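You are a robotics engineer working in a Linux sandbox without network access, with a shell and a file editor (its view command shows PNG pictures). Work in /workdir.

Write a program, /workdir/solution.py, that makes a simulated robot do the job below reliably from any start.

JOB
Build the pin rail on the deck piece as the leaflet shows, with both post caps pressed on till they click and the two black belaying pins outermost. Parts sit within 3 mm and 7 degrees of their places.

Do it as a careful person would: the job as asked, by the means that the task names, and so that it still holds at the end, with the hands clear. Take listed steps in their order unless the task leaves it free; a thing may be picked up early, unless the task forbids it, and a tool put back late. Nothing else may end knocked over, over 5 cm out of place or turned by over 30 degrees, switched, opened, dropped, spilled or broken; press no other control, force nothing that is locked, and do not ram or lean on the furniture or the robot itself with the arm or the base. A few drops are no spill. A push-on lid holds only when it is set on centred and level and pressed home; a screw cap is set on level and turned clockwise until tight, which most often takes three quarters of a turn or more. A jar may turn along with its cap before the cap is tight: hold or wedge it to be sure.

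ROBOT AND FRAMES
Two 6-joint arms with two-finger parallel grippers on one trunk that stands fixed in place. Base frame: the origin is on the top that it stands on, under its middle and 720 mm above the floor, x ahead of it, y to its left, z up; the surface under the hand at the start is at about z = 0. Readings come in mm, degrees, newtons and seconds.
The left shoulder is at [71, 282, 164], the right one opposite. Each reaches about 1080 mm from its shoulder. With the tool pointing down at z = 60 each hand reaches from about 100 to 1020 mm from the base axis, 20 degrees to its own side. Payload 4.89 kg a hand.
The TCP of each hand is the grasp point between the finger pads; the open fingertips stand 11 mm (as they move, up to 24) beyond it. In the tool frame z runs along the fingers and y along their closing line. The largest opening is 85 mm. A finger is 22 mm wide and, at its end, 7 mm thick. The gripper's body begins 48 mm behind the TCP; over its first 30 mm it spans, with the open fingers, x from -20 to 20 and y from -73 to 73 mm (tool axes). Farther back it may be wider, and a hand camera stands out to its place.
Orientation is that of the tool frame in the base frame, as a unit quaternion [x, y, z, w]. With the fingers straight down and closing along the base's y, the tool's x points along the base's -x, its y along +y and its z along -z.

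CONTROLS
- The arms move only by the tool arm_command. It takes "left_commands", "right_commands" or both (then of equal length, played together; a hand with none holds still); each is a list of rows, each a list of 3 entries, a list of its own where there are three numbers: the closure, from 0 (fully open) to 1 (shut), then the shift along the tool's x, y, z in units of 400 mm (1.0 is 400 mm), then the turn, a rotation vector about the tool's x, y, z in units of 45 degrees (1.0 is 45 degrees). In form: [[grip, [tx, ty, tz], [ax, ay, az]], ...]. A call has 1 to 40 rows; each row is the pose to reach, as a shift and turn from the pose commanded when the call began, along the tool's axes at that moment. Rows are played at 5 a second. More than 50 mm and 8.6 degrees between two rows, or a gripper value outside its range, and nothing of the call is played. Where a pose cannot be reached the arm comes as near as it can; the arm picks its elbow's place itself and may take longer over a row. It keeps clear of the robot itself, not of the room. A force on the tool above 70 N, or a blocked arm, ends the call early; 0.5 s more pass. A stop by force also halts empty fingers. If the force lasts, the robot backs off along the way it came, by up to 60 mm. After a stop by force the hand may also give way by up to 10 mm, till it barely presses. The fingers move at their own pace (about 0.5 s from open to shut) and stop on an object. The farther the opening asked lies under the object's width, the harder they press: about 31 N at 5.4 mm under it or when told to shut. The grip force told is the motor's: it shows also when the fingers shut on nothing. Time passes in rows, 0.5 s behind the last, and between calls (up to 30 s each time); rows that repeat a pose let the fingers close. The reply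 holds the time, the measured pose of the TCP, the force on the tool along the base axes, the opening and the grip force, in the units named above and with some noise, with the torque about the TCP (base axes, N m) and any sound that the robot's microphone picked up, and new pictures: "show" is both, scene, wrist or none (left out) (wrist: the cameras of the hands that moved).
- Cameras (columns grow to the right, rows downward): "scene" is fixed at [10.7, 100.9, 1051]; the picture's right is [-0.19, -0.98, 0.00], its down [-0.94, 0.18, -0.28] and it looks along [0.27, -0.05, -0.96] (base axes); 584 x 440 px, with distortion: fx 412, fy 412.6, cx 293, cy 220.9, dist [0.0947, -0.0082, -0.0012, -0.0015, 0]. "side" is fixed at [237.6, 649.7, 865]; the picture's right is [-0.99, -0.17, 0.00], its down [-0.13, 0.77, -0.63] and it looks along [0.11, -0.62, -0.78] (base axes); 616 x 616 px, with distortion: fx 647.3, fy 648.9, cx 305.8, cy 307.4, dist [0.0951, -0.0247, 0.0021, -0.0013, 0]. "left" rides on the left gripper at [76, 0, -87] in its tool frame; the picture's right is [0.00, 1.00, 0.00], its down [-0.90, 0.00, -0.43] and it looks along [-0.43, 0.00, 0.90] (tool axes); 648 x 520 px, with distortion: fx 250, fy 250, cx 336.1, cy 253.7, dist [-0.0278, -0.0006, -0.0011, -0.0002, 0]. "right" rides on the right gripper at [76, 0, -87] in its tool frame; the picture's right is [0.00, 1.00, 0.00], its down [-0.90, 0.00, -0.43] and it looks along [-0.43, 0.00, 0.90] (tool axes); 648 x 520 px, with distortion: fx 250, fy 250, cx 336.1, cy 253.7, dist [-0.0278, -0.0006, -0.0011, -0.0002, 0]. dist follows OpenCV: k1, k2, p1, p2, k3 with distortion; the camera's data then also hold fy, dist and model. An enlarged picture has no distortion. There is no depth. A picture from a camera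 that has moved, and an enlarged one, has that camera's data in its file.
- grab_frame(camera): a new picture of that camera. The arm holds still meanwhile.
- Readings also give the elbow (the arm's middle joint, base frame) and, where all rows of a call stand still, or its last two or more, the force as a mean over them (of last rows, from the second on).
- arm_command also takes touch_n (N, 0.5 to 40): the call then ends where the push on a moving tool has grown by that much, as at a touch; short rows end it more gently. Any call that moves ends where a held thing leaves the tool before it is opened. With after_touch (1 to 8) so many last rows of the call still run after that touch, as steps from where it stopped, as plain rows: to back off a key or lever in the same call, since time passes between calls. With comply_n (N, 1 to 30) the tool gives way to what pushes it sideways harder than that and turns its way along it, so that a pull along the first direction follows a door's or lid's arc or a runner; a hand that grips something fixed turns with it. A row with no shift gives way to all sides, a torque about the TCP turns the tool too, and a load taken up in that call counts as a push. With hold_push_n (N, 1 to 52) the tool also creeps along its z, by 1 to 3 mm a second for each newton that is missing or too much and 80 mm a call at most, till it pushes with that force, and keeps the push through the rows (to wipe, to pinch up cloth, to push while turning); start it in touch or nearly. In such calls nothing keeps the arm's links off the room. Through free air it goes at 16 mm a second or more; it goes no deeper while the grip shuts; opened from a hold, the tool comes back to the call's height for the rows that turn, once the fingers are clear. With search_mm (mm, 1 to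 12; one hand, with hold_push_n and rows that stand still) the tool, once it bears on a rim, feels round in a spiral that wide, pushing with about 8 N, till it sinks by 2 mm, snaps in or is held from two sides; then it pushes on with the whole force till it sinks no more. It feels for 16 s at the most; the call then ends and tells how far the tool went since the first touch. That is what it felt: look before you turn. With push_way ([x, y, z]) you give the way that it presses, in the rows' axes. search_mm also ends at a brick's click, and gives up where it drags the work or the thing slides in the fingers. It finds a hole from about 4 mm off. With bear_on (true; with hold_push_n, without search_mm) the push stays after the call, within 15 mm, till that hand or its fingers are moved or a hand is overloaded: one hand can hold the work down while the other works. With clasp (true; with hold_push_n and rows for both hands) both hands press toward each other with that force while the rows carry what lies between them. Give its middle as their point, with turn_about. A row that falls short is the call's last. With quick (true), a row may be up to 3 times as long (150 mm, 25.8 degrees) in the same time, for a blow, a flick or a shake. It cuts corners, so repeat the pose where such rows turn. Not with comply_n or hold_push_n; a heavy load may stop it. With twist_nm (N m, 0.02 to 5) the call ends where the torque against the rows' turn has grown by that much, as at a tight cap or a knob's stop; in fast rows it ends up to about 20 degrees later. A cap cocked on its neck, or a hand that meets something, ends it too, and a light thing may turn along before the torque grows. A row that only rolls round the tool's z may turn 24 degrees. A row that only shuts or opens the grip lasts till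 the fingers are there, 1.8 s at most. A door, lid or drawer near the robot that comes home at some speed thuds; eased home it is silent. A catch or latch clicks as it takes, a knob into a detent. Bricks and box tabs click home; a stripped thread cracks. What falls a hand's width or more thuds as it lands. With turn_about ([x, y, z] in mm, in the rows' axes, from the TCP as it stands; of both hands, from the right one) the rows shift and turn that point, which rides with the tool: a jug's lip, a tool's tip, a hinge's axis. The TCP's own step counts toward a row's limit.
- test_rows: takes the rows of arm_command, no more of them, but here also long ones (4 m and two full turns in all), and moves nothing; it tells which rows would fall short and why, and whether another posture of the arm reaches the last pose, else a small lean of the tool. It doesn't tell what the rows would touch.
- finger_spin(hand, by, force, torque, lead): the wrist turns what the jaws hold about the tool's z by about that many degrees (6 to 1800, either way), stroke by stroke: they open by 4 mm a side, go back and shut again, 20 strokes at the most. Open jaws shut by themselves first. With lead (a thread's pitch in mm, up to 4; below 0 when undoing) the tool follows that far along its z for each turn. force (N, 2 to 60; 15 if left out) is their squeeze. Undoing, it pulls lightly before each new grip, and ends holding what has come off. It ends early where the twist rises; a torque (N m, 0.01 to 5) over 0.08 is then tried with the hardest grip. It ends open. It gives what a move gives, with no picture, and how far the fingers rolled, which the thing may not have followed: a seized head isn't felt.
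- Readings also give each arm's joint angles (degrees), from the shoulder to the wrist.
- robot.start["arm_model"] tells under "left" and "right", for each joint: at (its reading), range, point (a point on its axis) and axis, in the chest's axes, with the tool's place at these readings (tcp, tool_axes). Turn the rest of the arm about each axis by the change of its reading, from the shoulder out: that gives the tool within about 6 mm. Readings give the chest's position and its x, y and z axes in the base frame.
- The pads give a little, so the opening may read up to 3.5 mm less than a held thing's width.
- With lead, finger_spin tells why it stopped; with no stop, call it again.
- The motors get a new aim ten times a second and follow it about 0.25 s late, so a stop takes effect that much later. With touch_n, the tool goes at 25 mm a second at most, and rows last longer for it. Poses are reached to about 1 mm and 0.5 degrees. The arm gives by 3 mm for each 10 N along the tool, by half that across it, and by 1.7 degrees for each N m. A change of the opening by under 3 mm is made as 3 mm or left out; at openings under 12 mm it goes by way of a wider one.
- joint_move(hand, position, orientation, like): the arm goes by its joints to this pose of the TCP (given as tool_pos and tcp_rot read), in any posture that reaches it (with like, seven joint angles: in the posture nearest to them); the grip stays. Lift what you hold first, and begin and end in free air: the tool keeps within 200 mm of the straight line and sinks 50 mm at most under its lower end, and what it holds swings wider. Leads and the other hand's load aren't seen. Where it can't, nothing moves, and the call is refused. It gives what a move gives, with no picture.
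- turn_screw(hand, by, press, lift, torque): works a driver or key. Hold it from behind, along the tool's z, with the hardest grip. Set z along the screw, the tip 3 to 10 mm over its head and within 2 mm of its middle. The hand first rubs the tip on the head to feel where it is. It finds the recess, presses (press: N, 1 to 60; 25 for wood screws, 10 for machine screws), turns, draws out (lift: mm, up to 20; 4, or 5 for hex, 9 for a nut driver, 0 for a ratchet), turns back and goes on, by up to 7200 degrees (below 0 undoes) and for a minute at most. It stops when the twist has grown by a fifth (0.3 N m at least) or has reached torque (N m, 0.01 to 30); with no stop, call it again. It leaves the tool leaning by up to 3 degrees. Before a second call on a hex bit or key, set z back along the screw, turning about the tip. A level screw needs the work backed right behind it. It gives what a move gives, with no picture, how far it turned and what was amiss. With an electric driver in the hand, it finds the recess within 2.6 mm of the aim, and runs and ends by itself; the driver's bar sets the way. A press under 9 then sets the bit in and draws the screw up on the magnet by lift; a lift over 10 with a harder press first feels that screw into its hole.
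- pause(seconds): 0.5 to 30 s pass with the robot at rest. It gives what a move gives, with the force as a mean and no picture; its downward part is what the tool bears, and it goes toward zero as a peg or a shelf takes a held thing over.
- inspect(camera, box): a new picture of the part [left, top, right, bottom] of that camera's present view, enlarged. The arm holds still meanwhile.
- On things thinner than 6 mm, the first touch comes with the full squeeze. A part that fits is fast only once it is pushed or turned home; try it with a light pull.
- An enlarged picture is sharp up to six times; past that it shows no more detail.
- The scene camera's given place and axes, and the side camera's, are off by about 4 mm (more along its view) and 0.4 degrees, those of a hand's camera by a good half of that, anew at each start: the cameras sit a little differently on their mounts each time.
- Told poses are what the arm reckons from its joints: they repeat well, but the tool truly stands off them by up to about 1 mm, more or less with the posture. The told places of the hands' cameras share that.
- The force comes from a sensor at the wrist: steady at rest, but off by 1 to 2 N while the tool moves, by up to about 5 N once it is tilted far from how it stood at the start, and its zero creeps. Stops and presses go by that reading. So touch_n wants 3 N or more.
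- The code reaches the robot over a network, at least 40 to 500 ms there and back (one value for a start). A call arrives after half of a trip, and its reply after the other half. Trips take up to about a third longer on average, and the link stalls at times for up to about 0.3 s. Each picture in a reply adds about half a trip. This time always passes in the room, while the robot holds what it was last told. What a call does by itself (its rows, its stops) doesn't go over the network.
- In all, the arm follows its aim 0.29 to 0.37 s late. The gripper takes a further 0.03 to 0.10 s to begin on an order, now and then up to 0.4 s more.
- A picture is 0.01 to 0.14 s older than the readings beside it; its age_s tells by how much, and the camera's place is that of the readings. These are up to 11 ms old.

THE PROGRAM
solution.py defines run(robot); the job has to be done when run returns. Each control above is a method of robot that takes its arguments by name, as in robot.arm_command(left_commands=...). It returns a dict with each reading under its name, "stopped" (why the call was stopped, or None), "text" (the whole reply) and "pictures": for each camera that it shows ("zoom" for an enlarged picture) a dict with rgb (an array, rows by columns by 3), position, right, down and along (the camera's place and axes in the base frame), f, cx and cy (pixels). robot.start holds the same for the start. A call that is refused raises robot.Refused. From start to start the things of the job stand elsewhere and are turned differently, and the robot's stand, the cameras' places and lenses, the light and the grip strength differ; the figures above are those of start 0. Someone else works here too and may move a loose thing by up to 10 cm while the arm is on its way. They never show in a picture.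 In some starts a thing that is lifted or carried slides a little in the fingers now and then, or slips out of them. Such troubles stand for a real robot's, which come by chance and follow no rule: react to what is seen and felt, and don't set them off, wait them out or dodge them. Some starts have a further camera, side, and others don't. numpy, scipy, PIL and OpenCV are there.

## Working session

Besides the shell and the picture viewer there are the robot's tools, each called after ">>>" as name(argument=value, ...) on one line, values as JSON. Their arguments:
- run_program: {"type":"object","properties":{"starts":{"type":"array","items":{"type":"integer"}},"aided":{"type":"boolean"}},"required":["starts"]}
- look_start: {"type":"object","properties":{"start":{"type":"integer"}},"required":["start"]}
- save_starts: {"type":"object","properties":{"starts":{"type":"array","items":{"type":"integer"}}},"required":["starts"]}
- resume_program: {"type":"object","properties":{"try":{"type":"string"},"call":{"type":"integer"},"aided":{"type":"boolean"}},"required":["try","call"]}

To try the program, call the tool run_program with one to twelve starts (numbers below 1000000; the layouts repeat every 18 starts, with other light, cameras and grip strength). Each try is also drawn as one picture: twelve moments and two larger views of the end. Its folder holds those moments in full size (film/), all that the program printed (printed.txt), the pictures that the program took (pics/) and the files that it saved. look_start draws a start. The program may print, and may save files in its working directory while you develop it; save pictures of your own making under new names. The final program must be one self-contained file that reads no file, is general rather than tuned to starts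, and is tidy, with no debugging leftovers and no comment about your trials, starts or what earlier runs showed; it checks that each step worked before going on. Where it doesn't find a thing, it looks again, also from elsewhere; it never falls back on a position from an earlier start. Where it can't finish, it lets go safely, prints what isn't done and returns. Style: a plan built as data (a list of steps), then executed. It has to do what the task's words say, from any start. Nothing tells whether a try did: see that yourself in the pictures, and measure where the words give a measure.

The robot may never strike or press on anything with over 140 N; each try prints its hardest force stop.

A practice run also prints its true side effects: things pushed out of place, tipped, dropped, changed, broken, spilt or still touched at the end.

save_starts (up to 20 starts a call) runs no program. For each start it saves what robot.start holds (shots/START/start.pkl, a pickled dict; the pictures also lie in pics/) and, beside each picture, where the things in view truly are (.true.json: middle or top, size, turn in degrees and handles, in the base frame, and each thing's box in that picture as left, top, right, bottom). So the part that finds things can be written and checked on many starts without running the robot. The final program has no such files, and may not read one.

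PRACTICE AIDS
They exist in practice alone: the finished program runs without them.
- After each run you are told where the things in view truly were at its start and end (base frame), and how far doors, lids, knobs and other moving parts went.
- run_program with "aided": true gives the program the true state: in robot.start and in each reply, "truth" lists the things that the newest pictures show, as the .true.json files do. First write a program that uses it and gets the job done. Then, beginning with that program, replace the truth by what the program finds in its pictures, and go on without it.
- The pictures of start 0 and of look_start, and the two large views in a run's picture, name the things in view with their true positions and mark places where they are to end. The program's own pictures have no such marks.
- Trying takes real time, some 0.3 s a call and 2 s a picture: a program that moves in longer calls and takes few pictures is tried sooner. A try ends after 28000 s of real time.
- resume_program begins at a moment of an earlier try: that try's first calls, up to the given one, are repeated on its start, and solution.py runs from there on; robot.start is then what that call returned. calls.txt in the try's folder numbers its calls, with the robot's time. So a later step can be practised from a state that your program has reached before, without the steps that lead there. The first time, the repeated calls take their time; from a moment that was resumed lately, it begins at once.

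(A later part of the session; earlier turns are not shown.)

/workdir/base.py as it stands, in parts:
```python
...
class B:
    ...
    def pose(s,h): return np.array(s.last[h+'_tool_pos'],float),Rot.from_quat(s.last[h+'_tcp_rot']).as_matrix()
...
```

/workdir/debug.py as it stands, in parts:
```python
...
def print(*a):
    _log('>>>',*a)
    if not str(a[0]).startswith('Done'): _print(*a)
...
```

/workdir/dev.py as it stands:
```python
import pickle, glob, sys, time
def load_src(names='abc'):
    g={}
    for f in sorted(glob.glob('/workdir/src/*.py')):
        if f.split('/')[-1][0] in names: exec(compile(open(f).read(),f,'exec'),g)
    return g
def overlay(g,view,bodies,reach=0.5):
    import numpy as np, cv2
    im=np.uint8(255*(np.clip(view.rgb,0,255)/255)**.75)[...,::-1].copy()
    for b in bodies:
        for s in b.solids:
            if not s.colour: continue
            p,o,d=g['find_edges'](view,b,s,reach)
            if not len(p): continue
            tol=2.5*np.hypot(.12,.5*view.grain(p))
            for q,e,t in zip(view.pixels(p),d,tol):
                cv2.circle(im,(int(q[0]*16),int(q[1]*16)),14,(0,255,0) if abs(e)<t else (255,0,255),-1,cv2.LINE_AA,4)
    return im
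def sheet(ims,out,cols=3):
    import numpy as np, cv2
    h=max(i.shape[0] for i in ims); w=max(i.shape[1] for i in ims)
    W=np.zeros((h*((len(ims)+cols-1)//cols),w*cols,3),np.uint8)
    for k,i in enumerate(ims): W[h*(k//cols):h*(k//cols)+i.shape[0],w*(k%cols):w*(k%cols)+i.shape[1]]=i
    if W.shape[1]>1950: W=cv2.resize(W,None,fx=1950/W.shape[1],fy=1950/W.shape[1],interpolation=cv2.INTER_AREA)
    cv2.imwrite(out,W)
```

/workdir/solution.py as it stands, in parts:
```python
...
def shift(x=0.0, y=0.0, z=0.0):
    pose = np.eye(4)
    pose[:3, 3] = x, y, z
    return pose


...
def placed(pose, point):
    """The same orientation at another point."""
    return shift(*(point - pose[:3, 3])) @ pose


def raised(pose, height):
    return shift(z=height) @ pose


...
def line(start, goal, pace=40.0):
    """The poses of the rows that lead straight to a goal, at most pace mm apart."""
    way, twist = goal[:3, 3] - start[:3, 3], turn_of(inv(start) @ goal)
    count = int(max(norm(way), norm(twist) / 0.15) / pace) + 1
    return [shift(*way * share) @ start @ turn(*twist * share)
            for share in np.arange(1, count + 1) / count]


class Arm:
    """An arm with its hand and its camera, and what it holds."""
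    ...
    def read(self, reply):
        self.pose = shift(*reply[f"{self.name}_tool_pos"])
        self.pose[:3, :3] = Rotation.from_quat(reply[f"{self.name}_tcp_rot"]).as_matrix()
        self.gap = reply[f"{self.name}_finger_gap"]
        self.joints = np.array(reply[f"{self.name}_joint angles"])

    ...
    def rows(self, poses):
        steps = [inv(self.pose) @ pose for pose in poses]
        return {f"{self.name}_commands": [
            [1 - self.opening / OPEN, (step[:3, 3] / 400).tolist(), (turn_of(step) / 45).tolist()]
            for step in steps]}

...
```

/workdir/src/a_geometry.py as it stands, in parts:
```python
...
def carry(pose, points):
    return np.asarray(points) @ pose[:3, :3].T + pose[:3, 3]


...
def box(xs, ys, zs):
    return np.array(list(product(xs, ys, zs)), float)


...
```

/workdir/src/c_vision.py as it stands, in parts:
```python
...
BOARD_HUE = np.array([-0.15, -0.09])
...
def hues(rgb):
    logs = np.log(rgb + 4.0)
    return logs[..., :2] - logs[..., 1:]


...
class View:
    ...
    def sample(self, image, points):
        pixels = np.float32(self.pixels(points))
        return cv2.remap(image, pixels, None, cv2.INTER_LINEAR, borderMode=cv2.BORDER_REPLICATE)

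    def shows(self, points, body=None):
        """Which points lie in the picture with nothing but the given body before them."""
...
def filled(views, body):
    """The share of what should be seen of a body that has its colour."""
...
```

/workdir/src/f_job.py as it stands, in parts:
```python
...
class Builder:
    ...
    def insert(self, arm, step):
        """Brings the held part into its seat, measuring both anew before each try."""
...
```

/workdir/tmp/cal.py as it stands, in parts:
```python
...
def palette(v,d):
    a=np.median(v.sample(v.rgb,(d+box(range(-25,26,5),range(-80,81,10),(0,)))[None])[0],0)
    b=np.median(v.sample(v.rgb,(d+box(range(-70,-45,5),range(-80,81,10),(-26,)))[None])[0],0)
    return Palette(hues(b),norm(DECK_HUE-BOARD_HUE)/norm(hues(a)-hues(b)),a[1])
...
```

>>> resume_program(try="007_start9", call=104, aided=true)

```text
start 9: the program ran to its end; ended at 286 s after 75 calls; force stops 0; side effects: bitts post0 is still touched; picture: runs/010_start9/film.png
truly, at the start (base frame, mm): bitt post middle [390.0, 175.0, 60.0], turned -90.0 degrees; bitt post middle [390.0, 230.0, 60.0], turned -90.0 degrees; pin rail middle [238.0, 85.0, 16.0], turned 80.0 degrees; iron belaying pin middle [395.0, -230.0, 40.0], turned -90.0 degrees; wooden belaying pin middle [395.0, -175.0, 40.0], turned -90.0 degrees; wooden belaying pin middle [330.0, -175.0, 40.0], turned -90.0 degrees; wooden belaying pin middle [330.0, -230.0, 40.0], turned -90.0 degrees; wooden belaying pin middle [265.0, -230.0, 40.0], turned -90.0 degrees; iron belaying pin middle [265.0, -175.0, 40.0], turned -90.0 degrees; post cap middle [366.0, 275.0, 12.0], turned 73.0 degrees; post cap middle [271.0, 257.0, 21.0], turned 50.0 degrees; pin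 rail leaflet middle [616.0, 3.0, 133.0], turned -86.0 degrees; deck piece middle [330.0, 0.0, 22.0], turned -90.0 degrees
truly, at the end (base frame, mm): bitt post middle [328.0, -104.0, 95.0], turned -90.0 degrees; bitt post middle [390.0, 230.0, 60.0], turned -90.0 degrees; pin rail middle [238.0, 85.0, 16.0], turned 80.0 degrees; iron belaying pin middle [395.0, -230.0, 40.0], turned -90.0 degrees; wooden belaying pin middle [395.0, -175.0, 40.0], turned -90.0 degrees; wooden belaying pin middle [330.0, -175.0, 40.0], turned -90.0 degrees; wooden belaying pin middle [330.0, -230.0, 40.0], turned -90.0 degrees; wooden belaying pin middle [265.0, -230.0, 40.0], turned -90.0 degrees; iron belaying pin middle [265.0, -175.0, 40.0], turned -90.0 degrees; post cap middle [366.0, 275.0, 12.0], turned 73.0 degrees; post cap middle [271.0, 257.0, 21.0], turned 50.0 degrees; deck piece middle [330.0, 0.0, 22.0], turned -90.0 degrees; pin rail board middle [340.0, 0.0, 16.0], turned -90.0 degrees; pin rail leaflet middle [616.0, 3.0, 133.0], turned -86.0 degrees
0,0: [ 0.  -0.2] | [  0.6  -0.1 113.3]F[-0.8  0.3  1.8] | [  0.7  -0.1 113.2]F[-0.4  0.6  1.9] | [  0.7   0.  112.8]F[ 0.  -0.4 -0.5] | [  0.5   0.  103.7]F[0.4 0.5 0.6]
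0,0.5: [0.2 0.2] | [  0.7   0.4 103. ]F[-0.3  0.8 -0.6]
0,-0.5: [ 0.2 -0.1] | [  0.5  -0.3 113.2]F[-0.5  0.3  1.9] | [  0.6  -0.3 113.2]F[-0.6  0.1  1.3] | [  0.6  -0.2 102.8]F[0.2 0.  0.5]
0.5,0: [1. 0.] | [  0.9  -0.1 103. ]F[-0.4  0.4  0.2]
-0.5,0: [-0.3  0. ] | [  0.3  -0.2 103.2]F[-0.5 -0.4  0.6]
0,1: [0.4 0.9] | [  0.2   0.4 102.7]F[-1.1 -2.2 -0.2]
0,-1: [ 0.3 -0.9] | [  0.3  -0.5 112.7]F[-0.2  0.7 -0.1] | [  0.4  -0.5 112.8]F[-0.3 -0.3 -0.2] | [  0.2  -0.6 103.5]F[-0.6  1.3  0.3]
1,0: [1.  0.2] | [  0.9  -0.1 103.3]F[-2.2 -0.2  0.7]
-1,0: [-1.1 -0.1] | [  0.   -0.5 103.5]F[0.  0.1 1.3]
1,1: [1.  0.6] | [  0.7   0.3 113.3]F[-1.4  0.4  0.7] | [  1.    0.5 113.3]F[-0.6  1.   0.4] | [  1.1   0.6 103.1]F[-1.2 -0.9  0.2]
-1,-1: [-0.8 -1.4] | [ -0.6  -1.3 114.1]F[-0.2 -0.2  1.5] | [ -0.5  -1.3 114. ]F[-0.3 -0.2  1.2] | [ -0.4  -1.3 114. ]F[-0.4 -0.1  1.3] | [ -0.5  -1.3 113.9]F[-0.1 -0.1  0.9]
0,1.5: [-0.9  1.7] | [  0.2   0.7 112.6]F[ 0.3 -0.3 -0.6] | [  0.1   1.  104.6]F[ 0.4 -3.2  1.5]
0,-1.5: [-0.2 -1.3] | [ -0.1  -1.5 114.6]F[-0.6  0.4  0.8] | [  0.   -1.5 114.6]F[-0.4  0.5  1.1] | [ -0.2  -1.7 114.6]F[-0.2  0.4  0.8] | [ -0.5  -1.8 114.6]F[-0.9  0.3  0.5]
0,0: [-1.1  0.3] | [ -0.1   0.  113.1]F[0.4 0.3 1.3] | [ -0.3  -0.1 113.1]F[0.3 0.2 1.5] | [ -0.6  -0.3 113.1]F[-0.3 -0.2  1. ] | [ -0.6  -0.3 113.1]F[ 0.3 -0.2  1. ]
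```

```bash
cd /workdir; cat > ex5.py <<'E'

def run(robot):
    np.set_printoptions(precision=1, suppress=True, linewidth=200)
    robot.start['pictures']['left']=robot.start['pictures']['zoom']; arm=Arm(robot,'left'); arm.opening=0
    C=shift(-.2,0,.6)@arm.pose; P0=C.copy()
    def play(poses,**o):
        nonlocal C
        arm.pose=C; goal=poses[-1]
        r=robot.arm_command(**arm.rows(poses),**o); arm.read(r); C=goal
        if r['stopped']: C=raised(goal,arm.pose[2,3]-goal[2,3])
        return r
    def go(goal,n=2,pace=10,**o): return play(line(C,goal,pace)+[goal]*(n-1),**o)
    def at(x,y,z): return placed(P0,np.array([330.3+x,-104.2+y,z]))
    for mode in ('f25','helix','comply'):
      print(mode)
      for x,y in [(0,0),(0,.6),(0,-.6),(.6,0),(-.6,0),(.6,.6),(-.6,-.6),(.6,-.6),(-.6,.6),(0,-1)]:
        go(at(x,y,124)); C=placed(C,(C[:3,3]+arm.pose[:3,3])/2); go(at(x,y,119)); out=[f'{arm.pose[:2,3]-(330.3,-104.2)}']
        for k in range(3):
            if mode=='f25': r=go(at(x,y,103),pace=1.5,touch_n=25)
            elif mode=='comply': r=go(at(x,y,103),pace=1.5,touch_n=15,comply_n=1.5); C=arm.pose.copy()
            else:
                z0=C[2,3]; r=play([at(x+.6*np.cos(1.57*j),y+.6*np.sin(1.57*j),z0-j) for j in range(1,int(z0-106))]+[at(x,y,104.5),at(x,y,103),at(x,y,103)],touch_n=15)
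                if r['stopped']: C=placed(C,arm.pose[:3,3])
            out.append(f"{arm.pose[:3,3]-(330.3,-104.2,0)}F{np.array(r['left_force'])}")
            if not r['stopped']: break
        print(' | '.join(out))
        go(raised(C,124-C[2,3]),pace=4)
E
cat src/[a-d]*.py ex5.py > solution.py
```

```text
(no output)
```

>>> resume_program(try="007_start9", call=104, aided=true)

```text
start 9: the program ran to its end; ended at 429 s after 125 calls; force stops 0; side effects: bitts post0 is still touched; picture: runs/011_start9/film.png
truly, at the start (base frame, mm): bitt post middle [390.0, 175.0, 60.0], turned -90.0 degrees; bitt post middle [390.0, 230.0, 60.0], turned -90.0 degrees; pin rail middle [238.0, 85.0, 16.0], turned 80.0 degrees; iron belaying pin middle [395.0, -230.0, 40.0], turned -90.0 degrees; wooden belaying pin middle [395.0, -175.0, 40.0], turned -90.0 degrees; wooden belaying pin middle [330.0, -175.0, 40.0], turned -90.0 degrees; wooden belaying pin middle [330.0, -230.0, 40.0], turned -90.0 degrees; wooden belaying pin middle [265.0, -230.0, 40.0], turned -90.0 degrees; iron belaying pin middle [265.0, -175.0, 40.0], turned -90.0 degrees; post cap middle [366.0, 275.0, 12.0], turned 73.0 degrees; post cap middle [271.0, 257.0, 21.0], turned 50.0 degrees; pin rail leaflet middle [616.0, 3.0, 133.0], turned -86.0 degrees; deck piece middle [330.0, 0.0, 22.0], turned -90.0 degrees
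truly, at the end (base frame, mm): bitt post middle [330.0, -105.0, 96.0], turned -90.0 degrees; bitt post middle [390.0, 230.0, 60.0], turned -90.0 degrees; pin rail middle [238.0, 85.0, 16.0], turned 80.0 degrees; iron belaying pin middle [395.0, -230.0, 40.0], turned -90.0 degrees; wooden belaying pin middle [395.0, -175.0, 40.0], turned -90.0 degrees; wooden belaying pin middle [330.0, -175.0, 40.0], turned -90.0 degrees; wooden belaying pin middle [330.0, -230.0, 40.0], turned -90.0 degrees; wooden belaying pin middle [265.0, -230.0, 40.0], turned -90.0 degrees; iron belaying pin middle [265.0, -175.0, 40.0], turned -90.0 degrees; post cap middle [366.0, 275.0, 12.0], turned 73.0 degrees; post cap middle [271.0, 257.0, 21.0], turned 50.0 degrees; deck piece middle [330.0, 0.0, 22.0], turned -90.0 degrees; pin rail board middle [340.0, 0.0, 16.0], turned -90.0 degrees; pin rail leaflet middle [616.0, 3.0, 133.0], turned -86.0 degrees
f25
[-0.2 -0.3] | [  0.9   0.1 103.2]F[-0.3  0.3 -0.1]
[0.5 0.4] | [  0.5   0.1 103.5]F[ 0.  -0.1  1. ]
[-0.8 -0.5] | [  0.4  -0.9 113.1]F[-2.3  4.1 22.6]
[0.9 0.4] | [  0.7  -0.2 103. ]F[-0.5  0.  -0.2]
[-0.7 -0.2] | [  0.1   0.2 104. ]F[ 0.1 -2.4  0.8]
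[0.7 0.6] | [  0.7   0.8 103.6]F[-0.3 -2.5  1.1]
[-0.7 -0.5] | [  0.5  -1.2 112.7]F[-0.6  3.9 23. ]
[ 0.6 -0.5] | [  0.6  -0.6 103.1]F[-0.3  0.2 -0.2]
[-0.8  0.3] | [ -0.7   0.  103.5]F[ 2.8 -0.8  1.4]
[-0.6 -1.4] | [  0.   -0.4 103.2]F[-0.5 -0.2  0.5]
helix
[-0.4  0.3] | [  0.3   0.  103.8]F[-0.4 -0.2  0.2]
[-0.2  1.4] | [  0.1   0.9 103.5]F[ 0.  -3.3  1.3]
[ 0.1 -0.5] | [  0.2  -0.1 103.1]F[-1.3  0.8  0.8]
[1.  0.6] | [  0.6  -0.2 103.3]F[-1.6  0.3  1.3]
[-0.2  0.3] | [  0.   -0.1 102.7]F[-0.3 -0.4  0. ]
[0.6 1.3] | [  0.8   0.5 103.5]F[-1.8 -0.5  0.8]
[-0.3 -0.4] | [  0.4  -0.6 112.7]F[-0.2 -0.5  1.1] | [ -0.4  -0.3 103.9]F[2.7 0.3 0.8]
[ 0. -1.] | [  0.1  -0.6 112.7]F[-0.8  0.8  1.1] | [  0.2  -0.7 103.1]F[-0.6  1.2  0. ]
[-0.7  0.6] | [ -0.3   0.  103.2]F[ 0.  -1.6  0.7]
[ 0.5 -0.8] | [  0.7  -1.  112.8]F[0.  0.9 0.5] | [ -0.2  -0.2 103. ]F[-0.1  0.6 -0.2]
comply
[-0.2  0. ] | [ -0.4   0.2 103. ]F[-0.3  0.3  0.4]
[0.7 0.5] | [  0.4   0.1 103.5]F[-0.7  0.   0.3]
[-0.3 -0.7] | [  0.7  -0.4 104.1]F[ 0.7 -0.6  0.2]
[ 0.4 -0.1] | [  0.6  -0.3 102.9]F[ 0.4 -0.1  0.2]
[-0.6  0.2] | [ -0.4   0.3 103. ]F[0.2 0.6 0. ]
[0.3 0.8] | [ -0.1   0.6 102.8]F[ 0.5  0.3 -0.4]
[-1.1 -0.4] | [ -0.2   0.5 103.8]F[ 0.9 -1.   0.7]
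[ 0.5 -1. ] | [  0.2  -0.3 103. ]F[-0.5 -0.5 -0.7]
[-0.3  0.8] | [  0.    0.8 103.3]F[-0.2 -0.1  0.2]
[ 0.  -1.2] | [  0.1  -0.5 112.1]F[ 0.   0.5 -0.4] | [  0.   -0.7 112.9]F[-0.1  0.2  0.8] | [  0.   -0.7 112.8]F[-0.1  0.4  0.8]
```

```bash
cd /workdir
cat > offl.py <<'E'
"""offline access to the views that a dev run logged"""
import pickle, json, glob, numpy as np, cv2
from dev import *
def load_views(g,run,tags=None):
    S=pickle.load(open(f'{run}/samples.pkl','rb')); R=pickle.load(open(f'{run}/replies.pkl','rb'))
    K={k.name:k for k in (g['POST'],g['RAIL'],g['CAP'],g['WOODEN_PIN'],g['BLACK_PIN'])}
    for n,tag,pose,pal,bodies,hand,state in S:
        if tags and not any(tag.startswith(t) for t in tags): continue
        pic=dict(R[n]['pictures']['zoom']); pic['rgb']=cv2.imread(f'{run}/pics/{n:03d}_zoom.png')[...,::-1]
        fx=[g['Body'](s,p) for s,p in zip((g['BOARD'],g['DECK'],g['LEAFLET'],g['TRUNK']),state[0])]
        parts=[g['Body'](K[k].solids,p,K[k]) for k,p in state[1]]
        v=g['View'](pic,palette=pal and g['Palette'](*pal[:len(g['Palette']._fields)]),blockers=fx+parts+[g['Body'](g['gripper'](max(round(hand[1])-2,0)),hand[0])])
        v.pose=pose; v.n=n; v.tag=tag; v.hand=hand; v.fx=fx; v.parts=parts
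        v.bodies=[]
        for k,p in bodies:
            if k in K:
                b=g['Body'](K[k].solids,p,K[k])
                near=[q for q in parts if q.kind is b.kind and np.linalg.norm(q.centre-b.centre)<12]
                if near: b=near[0]; b.prior=b.pose; b.pose=p
                v.bodies.append(b)
        yield v
E
ls runs/007_start9/pics | head -8; cat > tmp/hue.py <<'E'
import sys; sys.path.insert(0,'/workdir')
from offl import *
g=load_src('abc'); globals().update({k:v for k,v in g.items() if k[0]!='_'})
np.set_printoptions(precision=2,suppress=True)
for run in sys.argv[1:]:
  for v in load_views(g,run,('track black','seated black','survey')):
    for b in v.bodies:
        if b.kind.name!='black pin': continue
        p=carry(b.pose,b.solids[0].points*(.6,.6,1)); p=p[v.shows(p,b)]
        if len(p)<20: continue
        rgb=v.sample(v.rgb,p[None])[0]; h=(hues(rgb)-v.palette.board)*v.palette.gain+BOARD_HUE
        l=rgb[:,1]/np.percentile(v.rgb[::8,::8,1],85)
        print(run[-2:],v.n,v.tag[:6],*[np.percentile(x,[15,50,85]) for x in (h[:,0],h[:,1],l,rgb[:,1])],round(filled([v],b),2))
E
python3 tmp/hue.py runs/007_start9 runs/007_start11 | awk 'NR%2==0'
```

```text
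000_left.json
000_left.png
000_right.json
000_right.png
000_scene.json
000_scene.png
000_side.json
000_side.png[ WARN:0@0.633] global loadsave.cpp:275 findDecoder imread_('runs/007_start9/pics/009_zoom.png'): can't open/read file: check file path/integrity
Traceback (most recent call last):
  File "/workdir/tmp/hue.py", line 6, in <module>
    for v in load_views(g,run,('track black','seated black','survey')):
             ~~~~~~~~~~^^^^^^^^^^^^^^^^^^^^^^^^^^^^^^^^^^^^^^^^^^^^^^^
  File "/workdir/offl.py", line 9, in load_views
    pic=dict(R[n]['pictures']['zoom']); pic['rgb']=cv2.imread(f'{run}/pics/{n:03d}_zoom.png')[...,::-1]
                                                   ~~~~~~~~~~~~~~~~~~~~~~~~~~~~~~~~~~~~~~~~~~^^^^^^^^^^
TypeError: 'NoneType' object is not subscriptable
```

```bash
cd /workdir; ls runs/007_start9/pics | grep png | tr '\n' ' ' | cut -c1-400; echo; ls runs/007_start9/pics | grep -c zoom.png; grep -c inspect runs/007_start9/calls.txt; grep inspect runs/007_start9/calls.txt | head -8 | tr '\n' ';'; du -sh runs/007_start9
```

```text
000_left.png 000_right.png 000_scene.png 000_side.png 001_scene.png 006_zoom.png 007_zoom.png 010_zoom.png 014_zoom.png 018_zoom.png 022_zoom.png 026_zoom.png 030_zoom.png 034_zoom.png 038_zoom.png 042_zoom.png 045_zoom.png 050_zoom.png 054_zoom.png 059_zoom.png 064_zoom.png 106_zoom.png 110_zoom.png 115_zoom.png 126_zoom.png 132_zoom.png 136_zoom.png 142_zoom.png 146_zoom.png 150_zoom.png 161_zoo

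74
74
5 9.9 s inspect;6 10.7 s inspect;9 14.9 s inspect;12 19.9 s inspect;15 24.6 s inspect;18 28.9 s inspect;21 36.2 s inspect;24 40.5 s inspect;47M	runs/007_start9
```

```bash
cd /workdir; python3 - <<'E'
s=open('offl.py').read()
s=s.replace("    for n,tag,pose","    files=sorted(glob.glob(f'{run}/pics/*_zoom.png'),key=lambda f:int(f.split('/')[-1].split('_')[0]))\n    files=dict(zip([n for n,r in enumerate(R) if n and isinstance(r,dict) and 'zoom' in (r.get('pictures') or {})],files))\n    for n,tag,pose",1)
s=s.replace("f'{run}/pics/{n:03d}_zoom.png'","files[n]")
open('offl.py','w').write(s)
E
python3 tmp/hue.py runs/007_start9 runs/007_start11 | awk 'NR%2==0'
```

```text
t9 9 survey [-0.03  0.01  0.04] [-0.08 -0.03 -0.01] [0.12 0.15 0.25] [15.99 19.09 33.14] 0.82
t9 30 survey [-0.02  0.02  0.04] [-0.05 -0.02  0.01] [0.11 0.13 0.24] [13.13 15.54 29.05] 0.83
t9 36 survey [-0.04  0.01  0.04] [-0.05 -0.02  0.01] [0.12 0.18 0.26] [18.26 27.11 38.27] 0.77
t9 50 survey [-0.05  0.    0.04] [-0.07 -0.04  0.01] [0.08 0.1  0.12] [10.21 12.1  14.78] 0.82
t9 230 track  [-0.03 -0.01  0.04] [-0.06 -0.04 -0.01] [0.48 0.55 0.62] [32.29 36.59 41.83] 0.25
t9 234 survey [-0.01  0.02  0.05] [-0.06 -0.03 -0.01] [0.23 0.27 0.35] [31.51 36.34 47.95] 0.96
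t9 250 track  [0.01 0.06 0.15] [-0.06 -0.01  0.05] [0.06 0.21 0.3 ] [ 4.71 17.19 24.45] 0.9
t9 257 track  [0.02 0.07 0.14] [-0.05 -0.01  0.05] [0.06 0.21 0.29] [ 5.12 17.99 25.27] 0.9
t9 265 seated [0.03 0.07 0.2 ] [-0.05 -0.01  0.07] [0.16 0.26 0.36] [14.7  22.96 31.76] 0.86
t9 361 track  [0.04 0.08 0.19] [-0.03  0.02  0.13] [0.1  0.22 0.3 ] [ 8.87 20.36 27.67] 0.72
t9 369 seated [0.03 0.09 0.25] [-0.04  0.02  0.18] [0.14 0.22 0.33] [15.33 23.58 35.76] 0.73
t9 372 seated [0.03 0.08 0.24] [-0.04  0.03  0.12] [0.09 0.16 0.27] [11.   19.67 33.2 ] 0.78
11 9 survey [-0.05 -0.02  0.02] [-0.16 -0.12 -0.1 ] [0.1  0.12 0.22] [15.89 19.64 35.88] 0.85
11 30 survey [-0.05 -0.02  0.01] [-0.17 -0.13 -0.1 ] [0.09 0.11 0.22] [14.29 17.66 33.78] 0.95
11 36 survey [-0.09 -0.05  0.01] [-0.15 -0.13 -0.11] [0.13 0.19 0.27] [22.31 32.24 45.89] 0.58
11 50 survey [-0.12 -0.08 -0.03] [-0.2  -0.17 -0.09] [0.09 0.11 0.16] [12.74 15.94 22.33] 0.58
11 219 survey [-0.06 -0.03  0.02] [-0.14 -0.12 -0.08] [0.2  0.23 0.3 ] [32.95 37.62 48.7 ] 0.86
11 228 survey [-0.06 -0.03  0.01] [-0.14 -0.12 -0.09] [0.2  0.23 0.3 ] [33.83 38.72 50.63] 0.81
11 234 survey [-0.08 -0.03  0.01] [-0.17 -0.14 -0.11] [0.11 0.14 0.31] [17.25 22.34 49.9 ] 0.67
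```

```bash
cd /workdir; cat > tmp/expo.py <<'E'
import sys; sys.path.insert(0,'/workdir')
from offl import *
g=load_src('abc'); globals().update({k:v for k,v in g.items() if k[0]!='_'})
for run in sys.argv[1:]:
  seen=set(); out=[]
  for v in load_views(g,run):
    if v.n in seen or v.n>290: continue
    seen.add(v.n)
    p=carry(v.fx[1].pose,box(range(-28,29,8),range(-90,91,10),(0,))); p=p[v.shows(p)]
    if len(p)>15: out.append(f'{v.n}:{np.median(v.sample(v.rgb,p[None])[0][:,1]):.0f}/{np.percentile(v.rgb[::8,::8,1],85):.0f}')
  print(*out)
E
python3 tmp/expo.py runs/007_start9 runs/007_start11
```

```text
5:125/135 9:119/131 12:142/147 15:136/145 18:124/142 27:151/155 30:113/123 33:127/159 36:152/148 42:123/156 46:125/136 104:104/99 109:107/103 113:114/109 118:116/111 121:91/91 134:113/108 139:117/114 143:137/130 148:118/115 151:110/110 155:119/132 169:99/134 172:90/136 234:121/136 237:133/149 286:117/114
5:116/152 9:130/161 12:172/165 15:178/181 18:123/165 27:178/171 30:123/154 33:158/162 36:182/173 42:159/165 46:160/157 131:97/99 136:88/91 140:91/92 146:93/95 150:98/101 155:95/100 158:88/99 171:155/147 176:162/148 179:142/142 183:149/165 201:110/176 204:108/159 219:123/163 222:168/166 225:163/160 228:125/168 231:96/164 234:115/161 285:167/144 288:144/128
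```

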